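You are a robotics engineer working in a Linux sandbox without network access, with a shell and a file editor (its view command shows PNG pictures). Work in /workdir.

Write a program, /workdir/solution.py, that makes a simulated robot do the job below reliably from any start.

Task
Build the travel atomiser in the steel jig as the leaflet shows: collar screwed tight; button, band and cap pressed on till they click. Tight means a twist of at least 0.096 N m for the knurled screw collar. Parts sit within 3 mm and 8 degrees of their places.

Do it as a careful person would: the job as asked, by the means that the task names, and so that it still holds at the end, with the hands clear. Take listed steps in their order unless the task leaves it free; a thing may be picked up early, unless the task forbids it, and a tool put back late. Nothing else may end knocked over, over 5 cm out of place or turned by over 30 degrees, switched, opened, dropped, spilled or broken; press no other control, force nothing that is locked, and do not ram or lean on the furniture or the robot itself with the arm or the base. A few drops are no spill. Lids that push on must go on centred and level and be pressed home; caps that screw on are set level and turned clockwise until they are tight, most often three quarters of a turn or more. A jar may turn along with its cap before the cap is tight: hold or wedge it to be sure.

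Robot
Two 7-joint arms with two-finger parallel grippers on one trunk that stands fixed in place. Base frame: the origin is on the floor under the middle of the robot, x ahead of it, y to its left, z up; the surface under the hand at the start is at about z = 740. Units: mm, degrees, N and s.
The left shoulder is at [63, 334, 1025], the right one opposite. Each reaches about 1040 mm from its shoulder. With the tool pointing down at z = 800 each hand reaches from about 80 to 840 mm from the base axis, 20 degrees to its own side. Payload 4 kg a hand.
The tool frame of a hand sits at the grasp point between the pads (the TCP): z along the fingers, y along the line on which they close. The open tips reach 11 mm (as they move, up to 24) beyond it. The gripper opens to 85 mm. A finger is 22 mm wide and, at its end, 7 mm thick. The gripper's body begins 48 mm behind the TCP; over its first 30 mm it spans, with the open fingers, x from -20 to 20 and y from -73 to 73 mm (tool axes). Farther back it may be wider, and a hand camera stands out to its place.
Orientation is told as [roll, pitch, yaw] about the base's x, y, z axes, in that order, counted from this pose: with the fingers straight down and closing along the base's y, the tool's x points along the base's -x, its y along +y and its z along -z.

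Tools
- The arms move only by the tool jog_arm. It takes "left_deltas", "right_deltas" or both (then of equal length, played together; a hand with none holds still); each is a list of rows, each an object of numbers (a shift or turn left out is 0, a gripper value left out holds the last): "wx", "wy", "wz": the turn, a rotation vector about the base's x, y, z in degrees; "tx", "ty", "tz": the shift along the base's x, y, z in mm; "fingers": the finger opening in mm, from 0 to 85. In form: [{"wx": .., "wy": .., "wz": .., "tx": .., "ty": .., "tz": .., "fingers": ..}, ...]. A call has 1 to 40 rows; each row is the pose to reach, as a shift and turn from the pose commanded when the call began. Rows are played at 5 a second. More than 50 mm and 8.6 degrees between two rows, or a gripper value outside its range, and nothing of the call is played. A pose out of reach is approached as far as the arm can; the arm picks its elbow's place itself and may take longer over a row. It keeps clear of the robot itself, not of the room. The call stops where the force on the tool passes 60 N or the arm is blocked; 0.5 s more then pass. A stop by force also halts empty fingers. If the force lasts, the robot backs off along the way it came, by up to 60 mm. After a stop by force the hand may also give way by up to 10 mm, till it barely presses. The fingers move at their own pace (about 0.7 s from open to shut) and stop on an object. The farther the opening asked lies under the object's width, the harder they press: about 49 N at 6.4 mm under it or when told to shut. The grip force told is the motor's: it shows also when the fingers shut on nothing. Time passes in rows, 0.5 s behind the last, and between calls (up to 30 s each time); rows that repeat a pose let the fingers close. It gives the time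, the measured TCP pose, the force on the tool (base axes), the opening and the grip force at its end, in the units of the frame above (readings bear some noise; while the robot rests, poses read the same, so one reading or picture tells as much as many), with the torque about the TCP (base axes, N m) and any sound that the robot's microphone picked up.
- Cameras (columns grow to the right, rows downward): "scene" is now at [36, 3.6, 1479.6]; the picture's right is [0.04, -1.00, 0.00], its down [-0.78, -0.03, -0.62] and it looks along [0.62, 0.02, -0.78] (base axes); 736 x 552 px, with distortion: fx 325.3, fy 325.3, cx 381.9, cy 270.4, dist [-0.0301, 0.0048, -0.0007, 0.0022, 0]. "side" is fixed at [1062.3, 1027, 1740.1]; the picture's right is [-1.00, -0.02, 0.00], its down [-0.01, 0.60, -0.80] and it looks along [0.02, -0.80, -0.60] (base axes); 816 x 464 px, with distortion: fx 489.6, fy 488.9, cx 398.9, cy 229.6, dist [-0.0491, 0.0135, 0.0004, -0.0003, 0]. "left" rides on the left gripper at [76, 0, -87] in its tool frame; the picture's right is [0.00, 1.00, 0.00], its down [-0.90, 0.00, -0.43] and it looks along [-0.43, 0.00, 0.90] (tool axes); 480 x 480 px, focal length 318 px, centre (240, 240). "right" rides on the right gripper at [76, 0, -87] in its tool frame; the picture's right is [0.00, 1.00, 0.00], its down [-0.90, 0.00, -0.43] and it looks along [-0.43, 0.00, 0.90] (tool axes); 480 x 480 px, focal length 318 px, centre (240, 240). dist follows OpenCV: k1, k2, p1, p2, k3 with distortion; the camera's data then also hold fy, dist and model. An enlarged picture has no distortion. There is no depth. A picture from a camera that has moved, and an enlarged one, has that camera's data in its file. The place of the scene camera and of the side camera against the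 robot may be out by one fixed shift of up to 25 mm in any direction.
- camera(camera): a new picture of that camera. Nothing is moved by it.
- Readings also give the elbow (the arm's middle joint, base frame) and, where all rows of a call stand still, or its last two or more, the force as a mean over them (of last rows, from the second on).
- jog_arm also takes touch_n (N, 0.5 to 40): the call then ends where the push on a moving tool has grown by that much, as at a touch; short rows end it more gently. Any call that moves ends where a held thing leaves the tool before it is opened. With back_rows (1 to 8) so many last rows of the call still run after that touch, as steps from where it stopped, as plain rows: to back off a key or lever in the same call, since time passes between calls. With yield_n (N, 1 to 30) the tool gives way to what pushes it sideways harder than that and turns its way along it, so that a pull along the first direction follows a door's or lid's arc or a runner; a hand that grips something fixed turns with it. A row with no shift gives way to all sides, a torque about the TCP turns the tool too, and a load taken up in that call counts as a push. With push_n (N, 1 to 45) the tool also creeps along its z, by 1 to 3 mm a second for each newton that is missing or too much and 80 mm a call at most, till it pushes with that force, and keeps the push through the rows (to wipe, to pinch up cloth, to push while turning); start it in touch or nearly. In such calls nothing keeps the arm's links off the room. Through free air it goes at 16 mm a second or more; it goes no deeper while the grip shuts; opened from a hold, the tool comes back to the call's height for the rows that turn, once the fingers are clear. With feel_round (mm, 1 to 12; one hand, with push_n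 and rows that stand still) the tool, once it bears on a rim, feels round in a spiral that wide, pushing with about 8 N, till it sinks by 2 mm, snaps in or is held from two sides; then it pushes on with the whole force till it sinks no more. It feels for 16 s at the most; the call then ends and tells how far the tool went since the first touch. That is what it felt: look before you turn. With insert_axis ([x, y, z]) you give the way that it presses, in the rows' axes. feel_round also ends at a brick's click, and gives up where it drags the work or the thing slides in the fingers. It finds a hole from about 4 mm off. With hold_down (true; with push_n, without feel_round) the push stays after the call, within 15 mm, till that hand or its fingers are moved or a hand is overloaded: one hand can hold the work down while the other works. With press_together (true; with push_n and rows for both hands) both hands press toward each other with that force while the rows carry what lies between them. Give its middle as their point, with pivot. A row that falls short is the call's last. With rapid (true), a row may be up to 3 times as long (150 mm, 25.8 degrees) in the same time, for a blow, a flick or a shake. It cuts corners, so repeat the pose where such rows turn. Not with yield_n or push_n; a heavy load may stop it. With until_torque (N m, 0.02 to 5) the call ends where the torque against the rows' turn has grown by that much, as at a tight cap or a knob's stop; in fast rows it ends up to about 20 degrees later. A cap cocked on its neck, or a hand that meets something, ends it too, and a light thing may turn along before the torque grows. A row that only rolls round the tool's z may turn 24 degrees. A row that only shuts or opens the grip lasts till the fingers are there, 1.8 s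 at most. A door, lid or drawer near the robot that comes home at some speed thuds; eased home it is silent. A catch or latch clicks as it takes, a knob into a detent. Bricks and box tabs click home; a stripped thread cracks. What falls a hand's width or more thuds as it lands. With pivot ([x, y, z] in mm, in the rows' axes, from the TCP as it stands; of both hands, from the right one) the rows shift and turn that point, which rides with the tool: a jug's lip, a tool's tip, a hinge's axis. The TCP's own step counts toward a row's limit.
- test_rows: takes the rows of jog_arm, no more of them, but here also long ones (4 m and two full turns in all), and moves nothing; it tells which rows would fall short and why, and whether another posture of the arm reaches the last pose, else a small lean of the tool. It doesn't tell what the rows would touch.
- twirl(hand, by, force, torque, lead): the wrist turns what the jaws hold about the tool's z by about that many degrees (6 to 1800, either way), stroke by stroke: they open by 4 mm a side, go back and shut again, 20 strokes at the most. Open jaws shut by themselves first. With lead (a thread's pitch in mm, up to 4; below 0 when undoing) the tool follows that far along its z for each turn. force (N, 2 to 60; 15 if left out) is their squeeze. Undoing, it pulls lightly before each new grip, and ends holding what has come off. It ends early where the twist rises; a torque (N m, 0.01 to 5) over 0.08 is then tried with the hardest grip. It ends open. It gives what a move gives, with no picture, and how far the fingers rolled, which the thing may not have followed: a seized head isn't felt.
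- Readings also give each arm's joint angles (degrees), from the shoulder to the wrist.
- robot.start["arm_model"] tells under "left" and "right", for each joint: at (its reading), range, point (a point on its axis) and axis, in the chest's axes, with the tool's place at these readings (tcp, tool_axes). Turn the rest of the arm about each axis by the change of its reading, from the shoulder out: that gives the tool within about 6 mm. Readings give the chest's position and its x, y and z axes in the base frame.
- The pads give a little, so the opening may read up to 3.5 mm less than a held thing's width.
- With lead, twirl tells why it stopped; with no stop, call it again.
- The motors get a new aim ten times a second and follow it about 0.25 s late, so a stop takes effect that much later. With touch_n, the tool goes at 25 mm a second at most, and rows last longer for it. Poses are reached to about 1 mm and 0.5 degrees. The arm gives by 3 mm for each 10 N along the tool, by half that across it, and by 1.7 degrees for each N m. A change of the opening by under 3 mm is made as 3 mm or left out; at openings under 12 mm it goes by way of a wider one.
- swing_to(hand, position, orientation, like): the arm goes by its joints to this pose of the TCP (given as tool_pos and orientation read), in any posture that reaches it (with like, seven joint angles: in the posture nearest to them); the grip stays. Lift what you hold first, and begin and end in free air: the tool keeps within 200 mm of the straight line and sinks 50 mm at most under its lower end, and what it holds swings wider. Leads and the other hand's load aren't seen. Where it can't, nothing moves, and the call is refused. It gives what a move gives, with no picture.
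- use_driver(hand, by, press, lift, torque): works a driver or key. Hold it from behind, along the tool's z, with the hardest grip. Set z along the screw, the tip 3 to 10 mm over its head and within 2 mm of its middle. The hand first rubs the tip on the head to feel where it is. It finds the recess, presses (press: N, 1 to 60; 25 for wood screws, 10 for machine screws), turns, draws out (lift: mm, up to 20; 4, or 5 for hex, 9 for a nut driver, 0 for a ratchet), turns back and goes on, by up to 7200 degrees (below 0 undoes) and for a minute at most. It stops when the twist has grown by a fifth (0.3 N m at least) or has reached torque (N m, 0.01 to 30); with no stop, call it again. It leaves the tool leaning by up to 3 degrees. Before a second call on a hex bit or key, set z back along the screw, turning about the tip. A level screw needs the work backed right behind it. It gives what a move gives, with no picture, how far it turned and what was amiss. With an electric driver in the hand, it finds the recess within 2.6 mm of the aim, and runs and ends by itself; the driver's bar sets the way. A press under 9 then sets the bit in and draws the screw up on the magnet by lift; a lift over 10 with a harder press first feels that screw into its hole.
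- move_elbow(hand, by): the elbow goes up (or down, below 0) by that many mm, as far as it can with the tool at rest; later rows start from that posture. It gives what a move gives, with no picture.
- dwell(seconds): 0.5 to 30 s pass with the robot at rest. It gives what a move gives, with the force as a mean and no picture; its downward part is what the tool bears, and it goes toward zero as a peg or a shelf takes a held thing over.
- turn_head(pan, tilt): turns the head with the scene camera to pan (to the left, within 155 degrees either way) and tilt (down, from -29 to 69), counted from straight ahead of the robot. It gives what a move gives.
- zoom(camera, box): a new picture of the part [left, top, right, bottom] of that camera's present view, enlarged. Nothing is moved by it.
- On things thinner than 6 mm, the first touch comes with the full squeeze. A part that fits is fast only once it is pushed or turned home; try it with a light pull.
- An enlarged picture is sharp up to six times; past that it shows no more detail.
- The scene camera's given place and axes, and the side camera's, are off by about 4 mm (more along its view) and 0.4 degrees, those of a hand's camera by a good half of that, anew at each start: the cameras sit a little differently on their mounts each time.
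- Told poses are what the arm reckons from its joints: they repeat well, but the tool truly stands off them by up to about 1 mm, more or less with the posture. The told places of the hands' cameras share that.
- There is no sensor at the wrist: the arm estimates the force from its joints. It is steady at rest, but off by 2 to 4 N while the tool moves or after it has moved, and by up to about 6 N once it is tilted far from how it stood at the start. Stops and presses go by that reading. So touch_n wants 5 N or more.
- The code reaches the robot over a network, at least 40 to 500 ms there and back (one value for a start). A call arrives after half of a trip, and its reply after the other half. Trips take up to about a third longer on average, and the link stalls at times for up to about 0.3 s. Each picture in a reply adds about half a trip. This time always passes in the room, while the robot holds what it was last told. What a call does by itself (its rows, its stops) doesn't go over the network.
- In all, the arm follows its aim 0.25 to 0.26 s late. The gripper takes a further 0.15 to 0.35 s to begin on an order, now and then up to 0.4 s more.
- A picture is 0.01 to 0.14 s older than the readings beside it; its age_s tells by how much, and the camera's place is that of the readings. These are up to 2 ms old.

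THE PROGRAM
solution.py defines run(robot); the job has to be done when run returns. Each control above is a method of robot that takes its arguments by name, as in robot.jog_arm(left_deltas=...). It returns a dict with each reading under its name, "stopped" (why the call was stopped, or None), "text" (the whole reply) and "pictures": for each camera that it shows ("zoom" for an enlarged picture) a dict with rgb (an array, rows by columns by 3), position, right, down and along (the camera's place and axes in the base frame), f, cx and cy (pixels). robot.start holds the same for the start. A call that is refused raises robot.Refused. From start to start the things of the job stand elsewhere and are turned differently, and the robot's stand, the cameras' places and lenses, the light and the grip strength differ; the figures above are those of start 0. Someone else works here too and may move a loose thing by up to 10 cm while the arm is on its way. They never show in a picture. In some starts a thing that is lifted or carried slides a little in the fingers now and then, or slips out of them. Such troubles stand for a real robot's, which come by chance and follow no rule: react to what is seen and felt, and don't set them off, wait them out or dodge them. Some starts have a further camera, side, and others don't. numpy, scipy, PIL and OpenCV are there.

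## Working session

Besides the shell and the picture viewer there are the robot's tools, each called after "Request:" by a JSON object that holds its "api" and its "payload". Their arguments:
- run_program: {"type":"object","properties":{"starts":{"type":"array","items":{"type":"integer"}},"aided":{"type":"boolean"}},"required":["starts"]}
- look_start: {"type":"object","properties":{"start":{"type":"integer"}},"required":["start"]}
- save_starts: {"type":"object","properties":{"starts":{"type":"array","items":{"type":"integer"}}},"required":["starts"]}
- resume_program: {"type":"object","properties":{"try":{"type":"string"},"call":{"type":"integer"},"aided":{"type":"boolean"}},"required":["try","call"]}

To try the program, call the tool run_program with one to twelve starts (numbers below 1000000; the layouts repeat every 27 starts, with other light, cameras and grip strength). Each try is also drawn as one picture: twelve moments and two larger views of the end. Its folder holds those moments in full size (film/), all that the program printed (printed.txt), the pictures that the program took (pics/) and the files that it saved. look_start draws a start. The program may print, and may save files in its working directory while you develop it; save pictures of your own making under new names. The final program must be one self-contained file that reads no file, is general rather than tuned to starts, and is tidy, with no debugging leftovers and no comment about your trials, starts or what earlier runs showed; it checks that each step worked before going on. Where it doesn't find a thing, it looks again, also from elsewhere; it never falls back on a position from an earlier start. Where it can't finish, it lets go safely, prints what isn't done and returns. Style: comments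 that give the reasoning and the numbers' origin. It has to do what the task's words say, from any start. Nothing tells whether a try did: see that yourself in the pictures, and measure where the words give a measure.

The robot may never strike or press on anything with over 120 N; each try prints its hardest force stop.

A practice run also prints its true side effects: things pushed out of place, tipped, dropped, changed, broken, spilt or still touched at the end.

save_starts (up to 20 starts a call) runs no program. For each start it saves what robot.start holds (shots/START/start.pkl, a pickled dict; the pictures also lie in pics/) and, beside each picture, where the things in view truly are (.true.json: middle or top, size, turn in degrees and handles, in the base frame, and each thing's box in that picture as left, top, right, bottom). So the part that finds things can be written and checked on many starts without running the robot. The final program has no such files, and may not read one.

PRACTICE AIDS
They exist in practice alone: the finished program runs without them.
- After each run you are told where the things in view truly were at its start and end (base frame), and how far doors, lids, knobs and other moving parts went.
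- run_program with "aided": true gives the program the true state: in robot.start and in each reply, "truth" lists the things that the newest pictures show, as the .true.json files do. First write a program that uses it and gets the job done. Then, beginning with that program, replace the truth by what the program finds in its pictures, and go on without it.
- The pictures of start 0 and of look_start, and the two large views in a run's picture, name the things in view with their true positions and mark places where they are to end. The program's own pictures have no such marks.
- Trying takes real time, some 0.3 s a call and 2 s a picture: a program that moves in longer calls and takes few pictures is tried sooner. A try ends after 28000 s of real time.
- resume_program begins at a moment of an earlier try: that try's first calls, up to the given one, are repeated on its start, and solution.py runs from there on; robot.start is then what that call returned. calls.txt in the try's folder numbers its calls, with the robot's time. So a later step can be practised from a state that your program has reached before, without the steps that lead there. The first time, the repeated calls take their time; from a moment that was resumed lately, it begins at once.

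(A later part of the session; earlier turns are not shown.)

```bash
cd /workdir; sed -n 1,420p src/g_job.py
```

```text
# ---------------------------------------------------------------------------------------------
# The job
# ---------------------------------------------------------------------------------------------

HIGH = 1130.0       # a TCP this high is over the leaflet, whatever the hand holds
TOUCH = 8.0         # N; twice what the force reading is off by on the move
MOST_PUSH = 45.0    # N; the most that a click takes
GENTLE_PUSH = 25.0  # N; for a part that merely sticks on its way down
TIGHT = 0.15        # N m; half as much again as is asked, for the reading's error
PATIENCE = 6        # mishaps with one part before the job is given up


class Job:
    def __init__(self, robot):
        self.robot = robot
        self.arms = [Arm(robot, side) for side in ("left", "right")]
        self.bench = None
        self.done = []      # the parts that are home, and were seen to be
        self.surveys = 0

    @property
    def clicks(self):
        return sum(arm.clicks for arm in self.arms)

    # ----- Getting about -----

    def withdraw(self, arm, goal):
        """Goes straight up and then, by the joints, to a pose high over the table."""
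        up = shift(max(HIGH - arm.aim[2, 3], 0) * Z) @ arm.aim
        if not arm.play(arm.within_reach(line(arm.aim, up, 150))) and arm.pose[2, 3] < HIGH - 60:
            raise Trouble(f"the {arm.side} arm cannot rise")
        arm.swing_to(goal)

    def follow_route(self, arm, goal, fingers):
        for path in routes(self.bench, arm, goal):
            if arm.can_follow(path):
                if not arm.play(path + [goal], fingers):
                    raise Trouble(f"the {arm.side} arm was stopped on its way")
                arm.keep_elbow_up()
                return True
        return False

    def park(self, arm):
        goal = frame(turn(140 * arm.sign * Z) @ DOWN, (430, 560 * arm.sign, HIGH + 20))
        if norm(arm.pose[:3, 3] - goal[:3, 3]) > 20 and not (self.bench and self.follow_route(arm, goal, None)):
            self.withdraw(arm, goal)

    def travel(self, arm, goal, fingers=None):
        """Takes one hand to a pose in free air, with the other out of its way. The fingers
        close to the given opening as it sets out, but open to it only once it is there."""
        self.park(self.other(arm))
        narrower = fingers if fingers is not None and fingers < arm.opening else None
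        if not self.follow_route(arm, goal, narrower):
            log("   no route", arm.side, arm.joints, arm.posture(arm.aim)[2:], arm.posture(goal)[2:])  #D
            self.withdraw(arm, arm.within_reach([shift(max(HIGH - goal[2, 3], 0) * Z) @ goal], REACH - 30)[0])
            if not self.follow_route(arm, goal, narrower):
                raise Trouble(f"the {arm.side} arm finds no way to where it is needed")
        arm.move_exactly(goal, fingers=fingers)

    def feel_to(self, arm, goal, touch=TOUCH):
        """Goes slowly to the goal until something is in the way, and returns how far short it fell."""
        way = unit(goal[:3, 3] - arm.aim[:3, 3])
        arm.move(goal, 25, touch_n=touch)
        return (goal[:3, 3] - arm.pose[:3, 3]) @ way

    def other(self, arm):
        return self.arms[self.arms[0] is arm]

    def nearest_arm(self, point):
        return min(self.arms, key=lambda arm: norm(point - arm.shoulder))

    # ----- Finding things -----

    def get_bearings(self):
        """Finds the board and the leaflet from high above, and the cameras' true places on the hands."""
        views, pads = [], {}
        for x, y, azimuth in ((600, 170, 0), (520, 230, 25), (660, 150, -25)):
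            for arm in self.arms:
                side = np.array([1, arm.sign, 1])
                self.withdraw(arm, looking(side * (x, y, 1250), side * (640, 170, TABLE), azimuth * arm.sign))
                arm.set_fingers(WIDE_OPEN)
                views.append(look(arm))
                if arm not in pads and (seen := find_pads(look(arm, with_hand=True))):
                    pads[arm] = seen
            board, board_support = find_board(views)
            leaflet, leaflet_support = find_leaflet(board, views)
            log("bearings", board_support, leaflet_support, len(pads), board[:3, 3], heading(board))  #D
            # In a pair of pictures the true board gets 900 mm of support and more, the leaflet 450.
            if len(pads) == 2 and board_support > 300 * len(views) and leaflet_support > 120 * len(views):
                break
        else:
            raise Trouble("the board with the jig and the leaflet were not found")
        self.bench = Bench(board, leaflet)
        views += self.tour()
        self.bench.board = calibrate(board, views, list(pads.values()))
        self.bench.leaflet, _ = find_leaflet(self.bench.board, views)
        log("board", self.bench.board[:3, 3], heading(self.bench.board), [a.mount[:3, 3] for a in self.arms])  #D
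        find_parts(self.bench, views)
        show_parts(self.bench, views)  #D

    def tour(self):
        """Pictures of each half of the board, and of the table round it, from three sides.
        Each further tour looks from other sides, and every third one farther out."""
        views, out = [], 150 + 40 * (self.surveys % 3)
        for arm in self.arms:
            half = arm.sign * np.sign(self.bench.board[1, 1])
            points = place(self.bench.board, grid([-160, -35, 90], half * (out + np.array([-150, 0, 150])), [0]))
            for azimuth in np.array([100, 0, -100]) * arm.sign + 50 * self.surveys:
                if (tool := viewpoint(self.bench, arm, points, Z + 0.36 * spin(azimuth)[:3, 0], 200 + out)) is not None:
                    self.travel(arm, tool, WIDE_OPEN)
                    views.append(look(arm))
        self.surveys += 1
        return views

    def survey(self):
        """Looks the whole bench over again, since something is not where it was thought to be."""
        bench, views = self.bench, self.tour()
        board, share, _ = fit(BOARD, bench.board, views, [3, 3, 0, 0, 0, 1], (3.0, 2.0, 1.0, 0.6))
        log("survey: board", share, board[:3, 3] - bench.board[:3, 3])  #D
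        if share < 0.3:
            board = fit(BOARD, find_board(views)[0], views, [3, 3, 3, 0, 0, 1], (3.0, 2.0, 1.0, 0.6)).pose
        bench.board = board
        bench.leaflet, _ = find_leaflet(board, views)
        find_parts(bench, views)
        show_parts(bench, views)  #D

    def close_views(self, arm, part, pose):
        """Two enlarged pictures of a part from opposite sides; of one that lies, toward its two ends.
        Where the given hand cannot get there, the other one looks."""
        middle, axis = place(pose, part.solid.middle), pose[:3, 2]
        level = unit(axis * [1, 1, 0] if abs(axis[2]) < 0.8 else np.cross(Z, middle - arm.shoulder))
        views = []
        for side in sorted((level, -level), key=lambda side: -side @ (arm.pose @ HAND_CAMERA)[:3, 3]):
            for arm in (arm, self.other(arm)):
                if (tool := viewpoint(self.bench, arm, place(pose, part.sketch.hull), Z + 0.7 * side, 190, part)) is not None:
                    self.travel(arm, tool, WIDE_OPEN)
                    views.append(look(arm, middle, max(part.solid.radius + 15, 42)))
                    break
        if not views:
            raise Trouble(f"the {part.name} lies out of reach")
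        return views

    def examine(self, arm, part):
        """Makes sure of a part from close by: that it is there, exactly where, and which way up."""
        bench, pose = self.bench, self.bench.pose_of(part)
        views = self.close_views(arm, part, pose)
        near = np.arange(-15, 16, 2.5)
        if part in bench.built:     # it may have slid down, or stuck, anywhere along its guide
            heights = np.arange(part.seat - 6, part.seat + part.slide + 12, 1.5) - bench.built[part][2, 3]
            guesses, steps = [pose], grid([-2, 0, 2], [-2, 0, 2], heights, [0], [0], [0])
        else:
            guesses, steps = [pose, pose @ part.upside_down][:2 - part.either_way_up], grid(near, near, near, [0], [0], [0])
        bench.forget(part)
        others, doubt = bench.things(), [3, 3, 3, 6, 6, 6]

        def worth(seen):
            """Its share of edges, less up to 0.3 for a pose in which it would float or be sunk into something."""
            amiss = np.clip((bench.unrest(part, seen.pose[None])[0] - 3) / 20, 0, 0.3)
            return has_its_colour(part, seen.pose, views) * (seen.share - amiss + 0.04 * (seen is fits[0]))

        fits = [best_fit(part, guess, steps, views, doubt, others=others) for guess in guesses]
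        if max(map(worth, fits)) < SURE:
            fits += [fit(part.solid, guess, views, doubt, others=others) for level in (True, False)
                     for guess in search(bench, part, [place(pose, part.solid.middle)], views, level)]
        seen = max(fits, key=worth)
        credit = worth(seen)
        bench.note(part, seen.pose)
        log("   examine %.2f of" % seen.share, 100 * np.array([f.share for f in fits[:4]]).round(2), "moved", place(seen.pose, part.solid.middle) - place(pose, part.solid.middle), "tilt %.1f" % angle(seen.pose[:3, 2], Z), off(part, seen.pose), *(["IN", bench.built[part][:3, 3] - part.seat * Z, "%.1f" % wrap(heading(bench.built[part]), 90)] if part in bench.built else []))  #D
        keep("examine_" + part.name, views, [(part.solid, seen.pose)])  #D
        # Other edges can bear out up to half of a part that is missing. The glass shows faintly.
        if credit < (FAINT if part is VIAL and part in bench.loose else 0.55):
            bench.forget(part)
            bench.mistaken.append((part, pose))
            raise Trouble(f"the {part.name} is not where it was expected")
        for other, at in bench.loose.items():
            if other is not part and views[0].shows(place(at, other.solid.middle)):
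                seen = fit(other.solid, at, views, [2, 2, 2, 3, 3, 3], others=bench.things(but=other))
                if seen.share > PLAIN and seen.in_sight > 150:
                    bench.loose[other] = seen.pose

    def measure_stack(self, arm, upto):
        """Measures the jig and the parts in it up to the given one, from where the hand is now,
        so that what the arm is off by in this posture drops out."""
        bench = self.bench
        view = look(arm, place(bench.jig, (bench.stack_top + JIG.top) / 2 * Z), 70)
        held = [(arm.part.solid, arm.pose @ arm.part_pose)] if arm.part else []
        seen = fit(JIG, bench.jig, [view], [2, 2, 0.3, 0, 0, 1.5], others=bench.things()[1:] + held)
        log("   jig %.2f %.0f" % seen[1:], seen.pose[:3, 3] - bench.jig[:3, 3], "%.1f" % wrap(heading(seen.pose) - heading(bench.jig)))  #D
        if seen.in_sight > 100:
            if seen.share < 0.35:
                raise Trouble("the jig is not where it was")
            bench.board = seen.pose @ inv(JIG_ON_BOARD)
        for part in list(bench.built)[:PARTS.index(upto) + 1] if upto else []:
            # A part has 0.7 mm and 2.5 degrees of play on its guide.
            expected = bench.jig @ bench.built[part]
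            guide = bench.guide_of(part)[1]
            expected[:2, 3] = (expected[:2, 3] + guide[:2, 3]) / 2
            seen = fit(part.solid, expected, [view], [0.6, 0.6, 0, 0, 0, 2.0], (1.0, 0.7, 0.5, 0.4),
                       others=bench.fixtures(but=part) + held)
            bench.built[part] = inv(bench.jig) @ (seen.pose if seen.share > 0.35 else expected)
            log("      %s %.2f %.0f" % (part.name, *seen[1:]), bench.built[part][:3, 3] - part.seat * Z, "%.1f" % wrap(heading(bench.built[part]), 90))  #D
        keep("stack", [view], bench.fixtures())  #D

    def measure_held(self, arm):
        """Measures how the part sits in the fingers. It can shift along the pads, most likely the
        way that it hung when lifted, and turn about the line between them, but hardly in any other way."""
        part, tool = arm.part, arm.pose
        if arm.width < arm.opening + 0.8:
            arm.part = None
            raise Trouble(f"the {part.name} is no longer between the fingers")
        view = look(arm, place(tool @ arm.part_pose, part.solid.middle), max(part.solid.radius + 10, 28), with_hand=True)
        squashed = np.diag([1, min((arm.width + 0.5) / part.width, 1) if part is SEAL else 1, 1, 1])
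        lifted = arm.origin @ inv(arm.part_pose)
        down = -way_out(lifted) @ lifted[:3, :3]
        axes = np.stack([np.cross(Y, down), Y, down], 1)
        slides = grid(np.arange(-8, 9, 2), [0], np.arange(-10, 31, 2), [0], np.arange(-40, 41, 5), [0])
        slides = slides[under_pads(part, inv(nudged(arm.part_pose, slides, part.solid.middle, axes)))[1].any(1)]
        seen = best_fit(part, tool @ squashed @ arm.part_pose, slides, [view], [1, 0.3, 2.5, 1, 5, 1],
                        tool[:3, :3] @ axes, self.bench.fixtures(but=part))
        pose = inv(tool @ squashed) @ seen.pose
        pose = frame(Rotation.from_matrix(pose[:3, :3]).as_matrix(), pose[:3, 3])
        log("   held %.2f %.0f" % seen[1:], place(pose, part.solid.middle) - place(arm.part_pose, part.solid.middle), turn_between(arm.part_pose, pose), "w", arm.width, off(part, tool @ pose))  #D
        keep("held_" + part.name, [view], [(part.solid, seen.pose)])  #D
        if seen.share > 0.3 and under_pads(part, inv(pose))[1].any():
            arm.part_pose = pose

    # ----- Moving parts -----

    def take(self, part, plan):
        arm, bench = plan.arm, self.bench
        tool = plan.start @ plan.grasp
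        lift = shift(lift_for(part) * way_out(tool))
        self.travel(arm, lift @ tool, plan.width + 2 * PLAY)
        view = look(arm, place(plan.start, part.solid.middle), max(part.solid.radius + 15, 42))
        seen = fit(part.solid, plan.start, [view], [1, 1, 0.4, 0.7, 0.7, 1.5], (1.0, 0.7, 0.5, 0.4), others=bench.things(but=part))
        log("   hover %.2f %.0f" % seen[1:], place(seen.pose, part.solid.middle) - place(plan.start, part.solid.middle))  #D
        keep("hover_" + part.name, [view], [(part.solid, seen.pose)])  #D
        if seen.in_sight > 40:
            if seen.share < 0.3:
                raise Trouble(f"the {part.name} is no longer where it was")
            tool = seen.pose @ plan.grasp
        short = self.feel_to(arm, tool)
        if arm.stopped and short < 2.5:     # the tips found the ground a little early
            tool = shift((short + 1) * way_out(tool)) @ tool
            arm.move_exactly(tool)
        elif arm.stopped:
            arm.move(lift @ tool, 100)
            raise Trouble(f"the fingers met something {short:.0f} mm short of the {part.name}")
        arm.set_fingers(plan.width - part.squeeze)
        log("   grip short %.1f w %.1f" % (short, arm.width), arm.force)  #D
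        if not arm.opening + 0.8 < arm.width < plan.width + 2:
            width = arm.width
            self.let_go(arm, plan.width, lift)
            raise Trouble(f"the fingers closed to {width:.0f} mm, which is not the {part.name}'s width")
        arm.part, arm.part_pose, arm.origin = part, inv(plan.grasp), plan.start
        bench.forget(part)
        if not arm.move(lift @ tool, 25, touch_n=20):
            raise Trouble(f"the {part.name} does not come free")

    def let_go(self, arm, width, lift):
        arm.part = None
        arm.set_fingers(width + 2 * PLAY)
        arm.move(lift @ arm.aim, 100)

    def fits_there(self, arm, pose, lift):
        """Whether the hand, as it holds its part now, can bring it to within 1.5 mm of a pose."""
        tool = shift(1.5 * Z) @ pose @ inv(arm.part_pose)
        return np.isfinite(reach_costs(self.bench, arm, tool[None], hand_balls(arm.width), lift, self.bench.things(but=arm.part))[0])

    def set_down(self, arm, width, goal):
        """Sets the held part down at a pose, by touch, and lets go of it."""
        part, tool = arm.part, goal @ inv(arm.part_pose)
        lift = shift(lift_for(part) * way_out(tool))
        self.travel(arm, lift @ tool)
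        self.measure_held(arm)
        if self.fits_there(arm, goal, lift_for(part)):
            tool = goal @ inv(arm.part_pose)
        arm.move_exactly(lift @ tool)
        short = self.feel_to(arm, shift(-2 * way_out(tool)) @ tool)
        log("   set down short %.1f" % short, arm.force)  #D
        self.bench.note(part, arm.pose @ arm.part_pose)
        self.let_go(arm, width, lift)

    def move_aside(self, part, plan):
        show_plan(part, plan, "aside")  #D
        self.take(part, plan)
        self.set_down(plan.arm, plan.width, plan.goal)

    def make_room(self, part):
        """Moves away a loose part that keeps the hands from the given one."""
        bench = self.bench
        for other in sorted(set(bench.loose) - {part}, key=lambda other: norm(bench.loose[other][:3, 3] - bench.loose[part][:3, 3]))[:3]:
            at = bench.loose.pop(other)
            helps = any(np.isfinite(plan(bench, self.arms, part).cost) for plan in (plan_into_jig, plan_aside))
            bench.loose[other] = at
            if helps:
                self.examine(self.nearest_arm(at[:3, 3]), other)
                if np.isfinite((plan := plan_aside(bench, self.arms, other)).cost):
                    return self.move_aside(other, plan)
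        raise Trouble(f"there is no way to take hold of the {part.name}")

    def bring(self, part, detours):
        """Takes a loose part into the jig. If it lies too badly for that, it is set down better
        instead, but less readily with each such detour."""
        plan = plan_into_jig(self.bench, self.arms, part)
        show_plan(part, plan, "jig")  #D
        if plan.cost > HANDLING + 1.5:
            aside = plan_aside(self.bench, self.arms, part)
            if aside.cost + 2 * detours < plan.cost:
                return self.move_aside(part, aside)
        if not np.isfinite(plan.cost):
            return self.make_room(part)
        self.take(part, plan)
        self.set_in(part, plan)

    def set_in(self, part, plan):
        """Lowers the held part onto its guide. Where it catches, it tries a little to each side."""
        arm, bench = plan.arm, self.bench
        above = shift(headroom(bench, part) * Z)
        self.travel(arm, lookout(bench, arm, shift(10 * Z) @ above @ plan.goal @ inv(arm.part_pose)))
        self.measure_stack(arm, part.guide)
        self.measure_held(arm)
        goal = bench.resting_pose(part, plan.goal)
        # The parts stand loosely in each other. Once this one is on, it draws them back to the jig's axis.
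        centring = shift((bench.jig[:3, 3] - goal[:3, 3]) * [1, 1, 0])
        entry = shift(max(part.slide - 2.5, 3) * Z)
        if not self.fits_there(arm, centring @ goal, headroom(bench, part)):
            raise Trouble(f"the {part.name} has shifted too far in the fingers")
        arm.move_exactly(above @ goal @ inv(arm.part_pose))
        unloaded = arm.force
        bench.put_in(part, goal)    # should it slip now, it will most likely fall in
        for x, y, yaw in NUDGES:
            tool = goal @ shift((x, y, 0)) @ spin(yaw * part.solid.square) @ inv(arm.part_pose)
            if x or y:
                arm.move_exactly(shift((arm.pose[2, 3] + 4 - tool[2, 3]) * Z) @ tool, 25)
            arm.play(line(arm.aim, entry @ tool, 25) + line(entry @ tool, shift(-1.5 * Z) @ centring @ tool, 25), touch_n=TOUCH)
            short = arm.pose[2, 3] - tool[2, 3]
            log("   in short %.1f" % short, (x, y, yaw), arm.force, "w", arm.width, off(part))  #D
            if part is PUMP and 5 < short < PUMP_TUBE - 1:      # its tube is in the seal, and can drag there
                self.bear_down(arm, centring @ tool, GENTLE_PUSH, unloaded)
                short = arm.pose[2, 3] - tool[2, 3]
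                arm.ease_off()
            if short > 0.7 * part.slide:
                self.measure_held(arm)
                short = (arm.pose @ arm.part_pose)[2, 3] - goal[2, 3]
            if short <= 0.7 * part.slide:       # from here it finds its own way, or else it is pushed
                bench.put_in(part, centring @ goal)
                return self.let_go(arm, plan.width, shift(lift_in_jig(bench, part) * Z))
        arm.move(above @ goal @ inv(arm.part_pose), 25)
        bench.forget(part)
        raise Trouble(f"the {part.name} does not go in; it stops {short:.0f} mm short")

    # ----- Making parts fast -----

    def bear_down(self, arm, lowest, most, unloaded):
        """Pushes down toward a tool pose until something clicks, or the push is the given force.

        The arm gives about 1 mm to a newton along the push, and skews sideways as it does,
        which would tip the parts. So the push grows in steps, and each step takes out the skew.
        """
        clicks, tips = arm.clicks, tip(arm.width) * Z
        while arm.clicks == clicks and arm.pose[2, 3] > lowest[2, 3] + 1 and (force := arm.force - unloaded)[2] < most:
            skew = place(lowest, tips) - place(arm.pose, tips)
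            log("      press", force, "z %.1f" % (arm.pose[2, 3] - lowest[2, 3]), skew[:2], (arm.aim - arm.pose)[:3, 3])  #D
            step = shift([*np.clip(skew[:2] + force[:2] / 10, -1.5, 1.5), -3]) @ arm.aim
            if not arm.play([step, step]):
                break

    def press_home(self, part, most, by_wall):
        """Presses a part down until it clicks, with the given force at most."""
        bench, plan = self.bench, plan_press(self.bench, self.arms, part, by_wall)
        show_plan(part, plan, "press")  #D
        if not np.isfinite(plan.cost):
            raise Trouble(f"no hand can press on the {part.name}")
        arm, lift = plan.arm, shift(press_lift(bench, part, by_wall) * Z)
        self.travel(arm, lift @ bench.upright(part) @ plan.grasp, max(plan.width, 30))      # open, to see past them
        self.measure_stack(arm, part)
        tool = bench.upright(part) @ plan.grasp
        arm.set_fingers(plan.width)
        arm.move_exactly(lift @ tool)
        unloaded = arm.force
        short = self.feel_to(arm, tool)
        if short < (2.5 if by_wall else 4):
            if by_wall:
                arm.set_fingers(0)
            # The aim lies 5 mm beyond the seat, as the parts and the pads give under the push.
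            self.bear_down(arm, shift((part.seat - bench.built[part][2, 3] - 5) * Z) @ tool, most, unloaded)
            log("   pressed short %.1f" % short, arm.force - unloaded, arm.clicks, off(part))  #D
            arm.ease_off()
        self.let_go(arm, plan.width, lift)

    def screw_tight(self):
        """Turns the collar clockwise, stroke by stroke, until it takes the twist asked for.

        The tool turns about the collar's axis, not its own, as it may have to lean. The light
        grip slips before the thread can strip. A twist fades as soon as the hand rests, so it is
        not taken from the readings but tried with a short twirl, which feels it on the move.
        """
        bench, plan = self.bench, plan_stroke(self.bench, self.arms)
        show_plan(COLLAR, plan, "screw")  #D
        if not np.isfinite(plan.cost):
            raise Trouble("no hand can turn the collar")
        arm, lift, shut, tight = plan.arm, shift(lift_for(COLLAR) * Z), plan.width - 2.5, False

        def tool(degrees, height):
            return bench.jig @ shift([*bench.built[COLLAR][:2, 3], height]) @ plan.start @ spin(-degrees) @ plan.grasp

        def arc(first, last, height, sinking=0.0):
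            shares = np.linspace(0, 1, int(abs(last - first) / 8) + 2)
            return [tool(first + s * (last - first), height - s * sinking) for s in (*shares, 1)]

        height = np.clip(bench.built[COLLAR][2, 3], COLLAR.seat, COLLAR.seat + COLLAR.proud)
        self.travel(arm, lift @ tool(0, height), plan.width + 2 * PLAY)
        self.measure_stack(arm, COLLAR)
        if self.feel_to(arm, tool(0, height)) > 2.5:
            arm.move(lift @ tool(0, height), 60)
            raise Trouble("the fingers met something on their way to the collar")
        for stroke in range(15):        # the thread has three turns, or 11 strokes
```

```bash
cd /workdir; sed -n 420,540p src/g_job.py; cat src/b_things.py
```

```text
        for stroke in range(15):        # the thread has three turns, or 11 strokes
            sinking = min(THREAD_PITCH * STROKE / 360, height - COLLAR.seat)
            turned_well = arm.play([tool(0, height - 1), *arc(0, STROKE, height - 1, sinking)], shut) and arm.width > shut + 0.3
            log("      stroke %d w %.1f" % (stroke, arm.width), off(COLLAR))  #D
            height -= sinking
            arm.set_fingers(plan.width + 2 * PLAY)
            if not turned_well:
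                break
            arm.play(arc(STROKE, STROKE / 2, height))
            if height < COLLAR.seat + 0.1 and (tight := arm.resists(TIGHT)):
                # The twist has taken the parts to the end of their play; turn them back to its middle.
                arm.move_exactly(tool(STROKE / 2, height))
                arm.set_fingers(shut)
                arm.move(tool(STROKE / 2 - 5, height), 20)
                break
            arm.play(line(arm.aim, tool(STROKE / 2, height), 100) + arc(STROKE / 2, 0, height), plan.width + 2 * PLAY)
        bench.built[COLLAR][2, 3] = height
        self.let_go(arm, plan.width, lift)
        return tight

    # ----- The whole -----

    def advance(self, part, so_far):
        """Looks at a part and does the next thing that it needs. Returns whether it needs nothing more."""
        bench = self.bench
        if bench.pose_of(part) is None:
            bench.mistaken = [wrong for wrong in bench.mistaken if wrong[0] is not part]    # perhaps too hastily
            raise Trouble(f"the {part.name} was not found")
        at = bench.pose_of(part)[:3, 3]
        if part in bench.built:
            arm = min(self.arms, key=lambda arm: norm(arm.pose[:3, 3] - at))
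        else:
            arm = plan_into_jig(bench, self.arms, part).arm or self.nearest_arm(at)
        self.examine(arm, part)

        if part in bench.built:
            # The pictures give a height to 1.5 mm, so only the click or the twist tells that a part is fast.
            high, margin = bench.built[part][2, 3] - part.seat, 3 if so_far.presses else 2
            fast = so_far.tight if part is COLLAR else self.clicks > so_far.clicks or not part.proud
            stuck = high > part.proud + margin
            if fast and abs(high) < margin:
                bench.built[part] = shift(-high * Z) @ inv(bench.jig) @ bench.upright(part)
                return True
            if high > -3 and so_far.presses < (1 if stuck else 3):
                so_far.presses += 1
                if part is COLLAR and not stuck:
                    so_far.tight = self.screw_tight()
                else:
                    # The pump's thin stem keeps the finger tips off its top and the collar's. A button
                    # that cocks under them stays straight between the pads, which hold only about 20 N.
                    by_wall = part in (PUMP, COLLAR) or (part is BUTTON and so_far.presses == 2)
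                    self.press_home(part, MOST_PUSH if part.proud and not stuck else GENTLE_PUSH, by_wall)
                return False
            bench.loose[part] = bench.jig @ bench.built.pop(part)   # it has to come out again

        so_far.clicks, so_far.presses, so_far.tight = self.clicks, 0, False
        so_far.handlings += 1
        self.bring(part, so_far.handlings - 1)
        return False

    def fit_part(self, part):
        """Brings one part home, whatever happens to it on the way."""
        so_far = SimpleNamespace(clicks=self.clicks, presses=0, tight=False, handlings=0)
        mishaps, upset = 0, False
        for _ in range(3 * PATIENCE):
            log("==", part.name, mishaps, clock(self))  #D
            try:
                if upset:
                    self.put_back()
                    if part not in self.bench.built:
                        self.survey()
                upset = False
                if self.advance(part, so_far):
                    return
            except (Trouble, self.robot.Refused) as trouble:
                print(f"At the {part.name}: {trouble}.")
                mishaps, upset = mishaps + 1, True
                if mishaps == PATIENCE:
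                    break
        raise Trouble(f"the {part.name} could not be fitted")

    def put_back(self):
        """Whatever a hand still holds goes back to where it came from."""
        for arm in self.arms:
            if arm.part:
                self.bench.forget(arm.part)
                self.set_down(arm, arm.width + 3, arm.origin)

    def clear_away(self):
        """Lets go of everything and takes the hands out of the way, as far as that can be done."""
        for step in (self.put_back, *(partial(self.park, arm) for arm in self.arms)):
            try:
                step()
            except (Trouble, self.robot.Refused) as trouble:
                print(f"While clearing away: {trouble}.")

    def work(self):
        if not resume(self):  #D
            self.get_bearings()  #D
        # self.get_bearings()  #F
        for part in PARTS[len(self.done):]:
            self.fit_part(part)
            self.done.append(part)


# Shifts (mm) and turns (degrees) to try where a part catches. The lead-ins are 1.2 mm wide or more.
NUDGES = [(0, 0, 0), (1.2, 0, 0), (-1.2, 0, 0), (0, 1.2, 2.5), (0, -1.2, -2.5),
          (1.6, 1.6, 0), (-1.6, -1.6, 0), (-1.6, 1.6, -2.5), (1.6, -1.6, 2.5)]


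def run(robot):
    job = Job(robot)
    try:
        job.work()
    except (Trouble, robot.Refused) as trouble:
        print(f"Stopped: {trouble}.")
    job.clear_away()
    missing = [part.name for part in PARTS if part not in job.done]
    print(f"Not done: {', '.join(missing)}." if missing else "The atomiser is built.")


# ---------------------------------------------------------------------------------------------
# The things of the job. Their sizes were measured in enlarged hand-camera pictures.
# ---------------------------------------------------------------------------------------------

def square(*profile, glass=False):
    return Piece(True, profile, glass)


def round_(*profile, glass=False):
    return Piece(False, profile, glass)


def is_red(rgb):
    """The seal has about three times as much red as green; wood, brass and copper have 1.8 at most."""
    return rgb[..., 0] > 2 * rgb[..., 1:].max(-1) + 5


def is_black(rgb):
    """The button has 0.1 to 0.35 of the brightness of a picture's light things."""
    return rgb.max(-1) < 0.4 * np.percentile(rgb.max(-1), 90)


class Part:
    """One part: its shape, where the pads may take it, and how it goes into the atomiser.

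    wall:    half width, lower end and upper end of the wall that the pads take
    seat:    height of its foot over the jig's foot once it is home
    proud:   how much higher it comes to rest before it is pressed or screwed home
    slide:   how far it slides down to that rest, from the last rim on which it can catch
    guide:   the part that it must be centred on (the jig if there is none)
    squeeze: how far under its width the jaws are told to close; 6.4 mm is the full 49 N
    colour:  for a part that is too small for its shape to be proof enough
    """

    def __init__(self, name, pieces, wall, seat, slide, guide=None, proud=0.0, squeeze=6.0, colour=None,
                 either_way_up=False):
        self.name, self.wall, self.width, self.squeeze = name, wall[1:], 2 * wall[0], squeeze
        self.seat, self.slide, self.guide, self.proud, self.either_way_up = seat, slide, guide, proud, either_way_up
        size = max(np.ptp(piece.profile[:, 1]) + 2 * piece.profile[:, 0].max() for piece in pieces)
        self.solid = Solid(pieces, step=np.clip(size / 30, 1.0, 2.5))
        self.sketch = Solid(pieces, step=np.clip(size / 14, 2.5, 5.0), least_gap=2.2)   # for searching
        self.solid.colour = self.sketch.colour = colour
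        self.upside_down = turned(np.eye(4), 180 * Y, self.solid.middle)
        self.spins = spin(np.arange(0, 360, 90 if self.solid.square else 15))
        self.twins = np.vstack([self.spins, self.spins @ self.upside_down]) if either_way_up else self.spins


CASE = Part("case", [square((0, 0), (17.2, 0), (17.2, 20), (14.75, 20, 0.5), (14.75, 61.7), (13.4, 61.7),
                            (12.2, 60.4), (12.2, 4, 0), (0, 4))],
            wall=(14.75, 20, 61.7), seat=8.0, slide=15.0)
VIAL = Part("vial", [square((0, 0), (11.6, 0), (11.6, 69.6), (0, 69.6), glass=True),
                     round_((8, 69.6, 0.5), (8, 79.6), (5.8, 79.6, 0.5), (5.8, 69.6, 0), glass=True),
                     square((0, 4), (9, 4), (9, 58), (0, 58))],     # the scent in it
            wall=(11.6, 0, 69.6), seat=12.0, slide=57.0, guide=CASE, squeeze=4.0)
SEAL = Part("neck seal", [round_((8, 5), (8, 10), (4.25, 10), (2.7, 8.5), (2.7, 0, 0.5), (5.3, 0), (5.3, 5, 0.5))],
            wall=(8.0, 5, 10), seat=87.0, slide=5.0, guide=VIAL, colour=is_red)
PUMP = Part("pump", [round_((0, 0), (2, 0), (2, 58, 0.5), (8, 58), (8, 61), (6, 61, 0.5), (6, 72), (5, 73),
                            (2.25, 73, 0.5), (2.25, 78.6), (0, 78.6))],
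            wall=(6.0, 61, 72), seat=39.0, slide=48.0, guide=SEAL)
COLLAR = Part("collar", [round_((11.6, 0), (11.6, 18), (6.9, 18), (6.9, 15.5, 0.3), (8.8, 15.5, 0), (8.8, 0))],
              wall=(11.6, 0, 18), seat=85.2, proud=6.0, slide=5.0, guide=PUMP)
BUTTON = Part("button", [round_((7, 0), (7, 13), (6, 14), (0, 14), (0, 6), (2.8, 6, 0), (2.8, 0))],
              wall=(7.0, 0, 13), seat=112.2, proud=2.0, slide=3.5, guide=PUMP, colour=is_black)
SLEEVE = Part("sleeve", [square((18.15, 0), (18.15, 32.5), (16.5, 32.5), (15.3, 31.3), (15.3, 1.2), (16.5, 0))],
              wall=(18.15, 0, 32.5), seat=28.0, slide=41.0, guide=CASE, squeeze=4.0, either_way_up=True)
BAND = Part("band", [square((18.5, 0), (18.5, 9.2), (16.5, 9.2), (15.3, 8), (15.3, 1.2), (16.5, 0))],
            wall=(18.5, 0, 9.2), seat=60.7, proud=1.8, slide=7.0, guide=CASE, either_way_up=True)
CAP = Part("cap", [square((17.1, 0), (17.1, 58.4), (16.8, 58.5, 0), (16.8, 62.6), (0, 62.6), (0, 59.6),
                          (12.4, 59.6, 0), (12.4, 1.6), (14, 0))],
           wall=(17.1, 0, 62.6), seat=70.3, proud=1.7, slide=9.5, guide=VIAL)
PUMP_TUBE, THREAD_PITCH = 58.0, 2.0
PARTS = [CASE, VIAL, SEAL, PUMP, COLLAR, BUTTON, SLEEVE, BAND, CAP]     # in the leaflet's order

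JIG_PIECES = [square((0, 0), (45, 0, 0.3), (45, 23.2), (19.9, 23.2), (17.9, 21.1), (17.9, 8, 0.3), (0, 8))]
JIG = Solid(JIG_PIECES, step=3.0)
JIG_SKETCH = Solid(JIG_PIECES, step=6.0, least_gap=3.0)

# The board's frame lies in the middle of its top, with y along it and x from the leaflet toward
# the jig. The jig and the wooden posts that hold the seal and the pump are fixed to it.
BOARD_HALF, BOARD_THICK = np.array([110.0, 220.0]), 12.0
JIG_ON_BOARD = shift((30, 0, 0))
CORNERS = np.array([(1, 1, 0), (-1, 1, 0), (-1, -1, 0), (1, -1, 0)])
BOARD = Wires(outline(CORNERS * [*BOARD_HALF, 0] - 2.2 * Z)     # its edges are rounded, and show that much lower
              + outline(place(JIG_ON_BOARD, CORNERS * 44.8 + 23.1 * Z)), step=5.0)
POSTS = {SEAL: (Solid([round_((12.2, 0), (12.2, 12), (6, 12, 0), (6, 0, 0))], step=2.0), shift((60, -100, 0)), 7.0),
         PUMP: (Solid([round_((10, 0), (10, 62), (3, 62, 0), (3, 0, 0))], step=2.5), shift((-45, 170, 0)), 4.0)}
# Each: the post, its place on the board, and how high over the board its part's foot hangs.

# The leaflet is an A3 sheet on a stand, leaning back. Its frame lies on the table under the
# middle of its lower edge, with x out of its face and y along that edge.
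LEAFLET_HALF, LEAFLET_HIGH, LEAFLET_DEEP, LEAFLET_FOOT = 210.0, 266.0, 196.0, 6.5 * Z
LEAFLET_OUT, _, LEAFLET_UP = turn(-30 * Y).T
LEAFLET = Wires(outline([LEAFLET_FOOT + LEAFLET_HALF * side * Y + up * LEAFLET_UP
                         for side, up in ((1, 0), (-1, 0), (-1, 297), (1, 297))]), step=8.0)
```

```bash
cd /workdir; cat src/c_arm.py; cat tmp/t5.py; cat dev/sm.sh; cat dev/build.py
```

```text
# ---------------------------------------------------------------------------------------------
# The hand and the arm
# ---------------------------------------------------------------------------------------------

DOWN = np.diag([-1.0, 1.0, -1.0])       # the tool's axes at orientation [0, 0, 0]
PAD_HALF, PAD_LONG, PAD_THICK = 11.0, 37.5, 7.0
WIDE_OPEN = 85.0

# The hand camera in the tool frame, as told: its axes are the picture's right, down and along.
HAND_CAMERA = frame(np.array([[0, 1, 0], [-0.9029, 0, -0.4299], [-0.4299, 0, 0.9029]]).T, (76, 0, -87))
HAND_F, HAND_SIZE = 318.2, 480


def tip(opening):
    """How far the finger tips reach beyond the TCP: 11 mm when open, 24 mm when shut.

    Each pad rides on a link of 57.5 mm that stands straight at an opening of 11 mm.
    """
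    return np.sqrt(57.5 ** 2 - (opening / 2 - 5.5) ** 2) - 33.0


def hand_balls(opening):
    """The hand as balls (x, y, z, radius) in the tool frame, the pads' first.

    The sizes come from pictures of the hand. From the knuckles back the balls are a few mm
    too large, as those parts swing wider when the tool is a little off.
    """
    y, t = opening / 2, tip(opening)
    pad = [(x, y + 3.5, t - back, 3.5) for x in (-7.5, 0, 7.5) for back in (3.5, 10, 18, 26, 34)]
    pad += [(x, y + out, t, 0) for x in (-PAD_HALF, PAD_HALF) for out in (0, PAD_THICK)]
    links = [(0, y + 7, t - back, 7) for back in (13, 22, 32)]
    links += [(x, y + 9, t - 45, 8) for x in (-9, 9)]
    for s in (0, 0.35, 0.7, 1):
        links += [(x, (1 - s) * (y + 24) + s * 63, (1 - s) * (t - 52) - s * 80, 12) for x in (-6, 6)]
    links += [(x, 0.6 * (y + 9) + 5, 0.6 * (t - 45) - 32, 9) for x in (-13, 13)]
    body = [(x, side, -58, 12) for x in (-9, 9) for side in (-24, -8, 8, 24)]
    body += [(0, side, -88, 25) for side in (-22, 22)]
    body += [(0, 0, -back, 44) for back in (130, 165, 200, 240)] + [(0, 0, -WRIST, 58)]
    body += [(-43, 0, -92, 22), (-43, 0, -112, 22), (82, 0, -97, 28), (55, 0, -110, 14)]     # fittings, camera
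    body += [(58, side, -150, 31) for side in (-26, 26)]
    mirror = [1, -1, 1, 1]
    return np.vstack([pad, np.multiply(pad, mirror), links, np.multiply(links, mirror), body])


PAD_BALLS = 38

# The edges of the wide open pads that the hand's own camera sees, measured in its pictures.
PADS = Wires([np.multiply(edge, (1, side, 1)) for side in (1, -1) for edge in (
    [(11.25, 44.2, 5.8), (11.25, 44.2, -26.7)], [(11.25, 49.35, 6.8), (11.25, 49.35, -26.7)],
    [(11.25, 44.9, 7.8), (11.25, 48.6, 7.8)], [(11.25, 44.9, -27.9), (11.25, 48.6, -27.9)],
    [(7, 42.6, 10.95), (-7, 42.6, 10.95)], [(-10.4, 42.6, 3.8), (-10.4, 42.6, -26.7)])], step=1.5)

# From robot.start["arm_model"]: shoulder to elbow, elbow to wrist, wrist to TCP.
UPPER_ARM, FOREARM, WRIST = 420.8, 314.4, 309.5
REACH = 729.0       # of the wrist; at the full 735 mm the elbow is straight and the arm loses control


class Arm:
    """One arm: its readings, a model of its posture, and moves to poses in the base frame."""

    def __init__(self, robot, side):
        self.robot, self.side = robot, side
        self.sign = 1 if side == "left" else -1
        self.model = {key: np.array(value) for key, value in robot.start["arm_model"][side].items()}
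        self.chest = shift(robot.start["chest position"])
        self.shoulder = place(self.chest, np.r_[self.model["point"][0, :2], self.model["point"][1, 2]])
        self.mount = np.eye(4)      # the hand camera's true pose in its told frame
        self.opening = WIDE_OPEN    # as last asked for
        self.part = None            # what the hand holds,
        self.part_pose = None       # its pose in the tool frame,
        self.origin = None          # and the pose that it was taken from
        self.clicks = 0
        self.read(robot.start)
        self.aim = self.pose        # rows count from the pose last asked for, not from the one read

    def read(self, reply):
        def value(name):
            return np.array(reply[f"{self.side}_{name}"], float)

        axes = Rotation.from_euler("xyz", value("orientation"), degrees=True).as_matrix() @ DOWN
        self.pose = frame(axes, value("tool_pos"))
        self.force, self.elbow = value("contact_force"), value("elbow")
        self.width, self.joints = float(value("grip_width")), value("joint angles")
        self.stopped, self.text = reply["stopped"], reply["text"]
        self.clicks += any(line.startswith("heard") and ("snap" in line or "click" in line)
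                           for line in self.text.splitlines())

    def posture(self, poses):
        """For tool poses: the wrist's place from the shoulder, the forearm's direction, and the
        wrist's bend (joint 6) and roll (joint 7), with the elbow up and a little outward."""
        along = poses[..., :3, 2]
        wrist = poses[..., :3, 3] - WRIST * along - self.shoulder
        way = unit(wrist)
        d = np.clip(norm(wrist, axis=-1), 150, UPPER_ARM + FOREARM - 0.1)[..., None]
        ahead = (d ** 2 + UPPER_ARM ** 2 - FOREARM ** 2) / (2 * d)
        out = unit(np.cross(Z, way))
        up = unit(np.cross(way, out) + 0.3 * self.sign * out)
        forearm = unit((d - ahead) * way - np.sqrt(UPPER_ARM ** 2 - ahead ** 2) * up)
        roll = np.degrees(np.arctan2(-(forearm * poses[..., :3, 1]).sum(-1), (forearm * poses[..., :3, 0]).sum(-1)))
        return wrist, forearm, angle(forearm, along), roll

    def forearms(self, path):
        """The forearm's true directions along a path from here. The arm makes each step with the
        least turn of its joints, and so its elbow drifts from the place that `posture` gives it."""
        model, joints, found = self.model, self.joints, []
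        for goal in [*path, path[-1]]:
            T, points, axes = self.chest, [], []
            for point, axis, change in zip(model["point"], model["axis"], joints - model["at"]):
                points.append(place(T, point))
                axes.append(T[:3, :3] @ axis)
                T = T @ turned(np.eye(4), change * axis, point)
            tool = T @ frame(model["tool_axes"].T, model["tcp"])
            rates = np.c_[np.radians(np.cross(axes, tool[:3, 3] - points)), axes].T
            joints = joints + np.linalg.pinv(rates) @ np.r_[goal[:3, 3] - tool[:3, 3], turn_between(tool, goal)]
            found.append(unit(points[5] - points[3]))       # from the elbow to the wrist
        return np.array(found[1:])

    def keep_elbow_up(self):
        wrist, forearm, _, _ = self.posture(self.pose)
        sunk = (self.shoulder + wrist - FOREARM * forearm - self.elbow)[2]
        if sunk > 15:
            log("      elbow sunk %.0f" % sunk)  #D
            self.read(self.robot.move_elbow(hand=self.side, by=float(sunk + 8)))

    def strain(self, poses):
        """0 for easy poses, rising toward the joints' ends (117 and 175 degrees), else infinite."""
        wrist, _, bend, roll = self.posture(poses)
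        reach, roll = norm(wrist, axis=-1), abs(roll)
        cost = (np.maximum(reach - 690, 0) / 30) ** 2 + (np.maximum(bend - 95, 0) / 15) ** 2
        cost += (np.maximum(roll - 120, 0) / 35) ** 2 + (np.maximum(35 - bend, 0) / 15) ** 2
        possible = (reach < REACH) & (reach > 330) & (bend < 112) & (bend > 12) & (roll < 163)
        possible &= self.sign * (wrist + self.shoulder)[..., 1] > -280      # beyond, the other hand waits
        return np.where(possible, cost, np.inf)

    def within_reach(self, path, limit=REACH - 8):
        """The path, drawn level toward the shoulder wherever the wrist would be too far out."""
        wrist = self.posture(np.array(path))[0]
        level = wrist * [1, 1, 0]
        excess = np.maximum(norm(level, axis=1) - np.sqrt(np.maximum(limit ** 2 - wrist[:, 2] ** 2, 0)), 0)
        return list(shift(-unit(level) * excess[:, None]) @ path)

    def rows(self, poses, fingers=None):
        rows, last = [], np.zeros(3)
        for T in poses:
            twist = turn_between(self.aim, T)
            last = min(twist, twist - 360 * unit(twist), key=lambda v: norm(v - last))  # may pass a half turn
            step = np.r_[T[:3, 3] - self.aim[:3, 3], last]
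            rows.append(dict(zip(("tx", "ty", "tz", "wx", "wy", "wz"), map(float, step))))
            if fingers is not None:
                rows[-1]["fingers"] = float(fingers)
        return {self.side + "_deltas": rows}

    def can_follow(self, poses):
        """Asks the robot whether its joints allow this path."""
        picked = np.unique(np.linspace(0, len(poses) - 1, 30).round().astype(int))
        return "fall short" not in self.robot.test_rows(**self.rows([poses[i] for i in picked]))["text"]

    def play(self, poses, fingers=None, **guard):
        """Plays one pose to a row. Returns whether the last one was reached without a stop."""
        if fingers is not None:
            self.opening = fingers
        for first in range(0, len(poses), 40):
            chunk = poses[first:first + 40]
            self.read(self.robot.jog_arm(**self.rows(chunk, fingers), **guard))
            if self.stopped or "out of reach" in self.text:
                self.aim = self.pose
                if self.part and "left the tool" in self.text:
                    part, self.part = self.part, None
                    raise Trouble(f"the {part.name} slipped out of the fingers")
                return False
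            self.aim = chunk[-1]
        return True

    def move(self, goal, speed=200.0, fingers=None, **guard):
        return self.play(line(self.aim, goal, speed), fingers, **guard)

    def move_exactly(self, goal, speed=100.0, fingers=None):
        """A move in free air that ends within half a mm of the goal, if the arm can.

        The arm leaves out a last step under 1 mm or 0.5 degrees, so the move ends with a larger
        one, from above, and with a row at rest for the arm to catch up.
        """
        before = frame(turn(1.2 * goal[:3, 2]) @ goal[:3, :3], goal[:3, 3] + 2.5 * Z)
        for _ in range(2):
            if not self.play(line(self.aim, before, speed) + [goal, goal], fingers):
                raise Trouble(f"the {self.side} arm was stopped in what seemed free air")
            if norm(self.pose[:3, 3] - goal[:3, 3]) < 0.6 and norm(turn_between(self.pose, goal)) < 0.5:
                break
            self.aim = self.pose

    def set_fingers(self, opening):
        self.play([self.aim] * 3, np.clip(opening, 0, WIDE_OPEN))

    def ease_off(self):
        """Takes back a push, by asking for the pose that the tool has."""
        self.move(self.pose, 100)

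    def resists(self, torque):
        """Whether what stands between the fingers takes this twist, clockwise about the tool's axis."""
        self.read(self.robot.twirl(hand=self.side, by=15, force=20, torque=torque, lead=THREAD_PITCH))
        self.aim = self.pose
        log("      twirl", [l for l in self.text.splitlines() if not l.startswith(("left_", "right_", "chest", "head", "t:"))], self.width)  #D
        return "rose to the torque" in self.text

    def swing_to(self, goal):
        """Goes by the joints, and so into the elbow-up posture that `posture` reckons with."""
        roll, bend = self.posture(goal)[3], self.posture(goal)[2]
        like = np.array([0, 30, -30 * self.sign, 75, 15 * self.sign, bend, roll * self.sign])
        angles = Rotation.from_matrix(goal[:3, :3] @ DOWN).as_euler("xyz", degrees=True)
        self.read(self.robot.swing_to(hand=self.side, position=goal[:3, 3].tolist(), orientation=angles.tolist(),
                                      like=like.tolist()))
        self.aim = self.pose

    def across(self, start, goal):
        """Rows from pose to pose, with the tool rolling the way round that joint 7 allows."""
        lean = swing(start[:3, 2], goal[:3, 2])
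        short_roll = heading((turn(lean) @ start[:3, :3]).T @ goal[:3, :3])
        way = goal[:3, 3] - start[:3, 3]

        def path(roll):
            n = int(max(1, np.ceil(norm(way) / 36), np.ceil((norm(lean) + abs(roll)) / 8.4)))
            s = np.arange(n + 1)[:, None] / n
            return frame(turn(s * lean) @ start[:3, :3] @ turn(s * roll * Z), start[:3, 3] + s * way)

        rolls = np.unwrap(self.posture(path(short_roll))[3], period=360)
        now = self.sign * self.joints[6]
        end = rolls[-1] - rolls[0] + now + wrap(rolls[0] - now)
        return list(path(short_roll + wrap(end) - end)[1:])


def line(start, goal, speed):
    """Rows straight from pose to pose. A row lasts 0.2 s and may turn by 8.6 degrees."""
    way, twist = goal[:3, 3] - start[:3, 3], turn_between(start, goal)
    n = int(max(1, np.ceil(norm(way) / (0.2 * speed)), np.ceil(norm(twist) / min(8, 0.1 * speed))))
    s = np.arange(1, n + 1)[:, None] / n
    return list(frame(turn(s * twist) @ start[:3, :3], start[:3, 3] + s * way))


def looking(eye, target, azimuth):
    """Tool poses that put the camera at the eye, with the picture's top toward the azimuth.

    The fingers fill the picture's lower third, so the target is put 10 degrees over its middle.
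    """
    along = unit(np.subtract(target, eye))
    right = unit(np.cross(along, spin(azimuth)[..., :3, 0]))
    axes = np.stack([right, np.cross(along, right), along], -1) @ turn(-10 * X)
    return frame(axes, eye) @ inv(HAND_CAMERA)
import pickle,sys,time,glob; sys.path.insert(0,'/workdir/dev')
from sol import *
np.set_printoptions(precision=1,suppress=True,linewidth=200)
s=pickle.load(open('/workdir/shots/0/start.pkl','rb'))
class R: start=s
arms=[Arm(R,k) for k in('left','right')]
for x,y,h in [(615,10,180),(685,-110,0),(685,-10,0),(685,40,0),(735,-60,0),(735,90,0),(735,0,0),(785,0,0)]:
    board=shift((x,y,752))@spin(h)@inv(JIG_ON_BOARD); b=Bench(board,board@shift((-190,0,-12)))
    out=[]
    for p in PARTS:
        b.built[p]=shift((p.seat+p.proud)*Z)
        for w in ([False,True] if p is BUTTON else [p in (PUMP,COLLAR)]):
            t=time.time(); pl=plan_press(b,arms,p,w); out.append('%s %.1f p%.0f'%(p.name[:3],pl.cost,angle(pl.grasp[:3,2],-Z)))
        b.built[p]=shift(p.seat*Z)
    print(x,y,' | '.join(out),'%.1f'%(time.time()-t))
#!/bin/bash
# sm.sh run: one compact summary for each start
for d in /workdir/runs/$1_start*; do
 echo "--- $(basename $d) $(grep '^end' $d/log.txt) | sunk $(grep -c 'elbow sunk' $d/log.txt) wouldhit $(grep -c 'would hit' $d/log.txt) noroute $(grep -c 'no route' $d/log.txt) | $(grep '^==' $d/log.txt | awk '{print $2}' | uniq -c | awk '{printf "%s%s ", substr($2,1,3), $1}')"
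 grep "leant\|blocked\|Traceback\|Error\|thud\|crack" $d/log.txt | cut -c1-170 | tr -s ' ' | head -${2:-6}
done
import sys,glob,re
src=''.join(open(f).read() for f in sorted(glob.glob('/workdir/src/*.py')))
final='--final' in sys.argv
open('/workdir/dev/sol.py','w').write(src+open('/workdir/dev/nolog.py').read())
if final: src=''.join(re.sub(r'# (.*)  #F$',r'\1',l) for l in src.splitlines(True) if not l.rstrip().endswith('#D'))
else:
    src+=open('/workdir/dev/log.py').read()
    for f in sys.argv[1:]: src+='\n\n'+(open(f).read() if f.endswith('.py') else 'RESUME = (RESUME or []) + [%r]\n'%('/workdir/'+f))
open('/workdir/solution.py','w').write(src)
```

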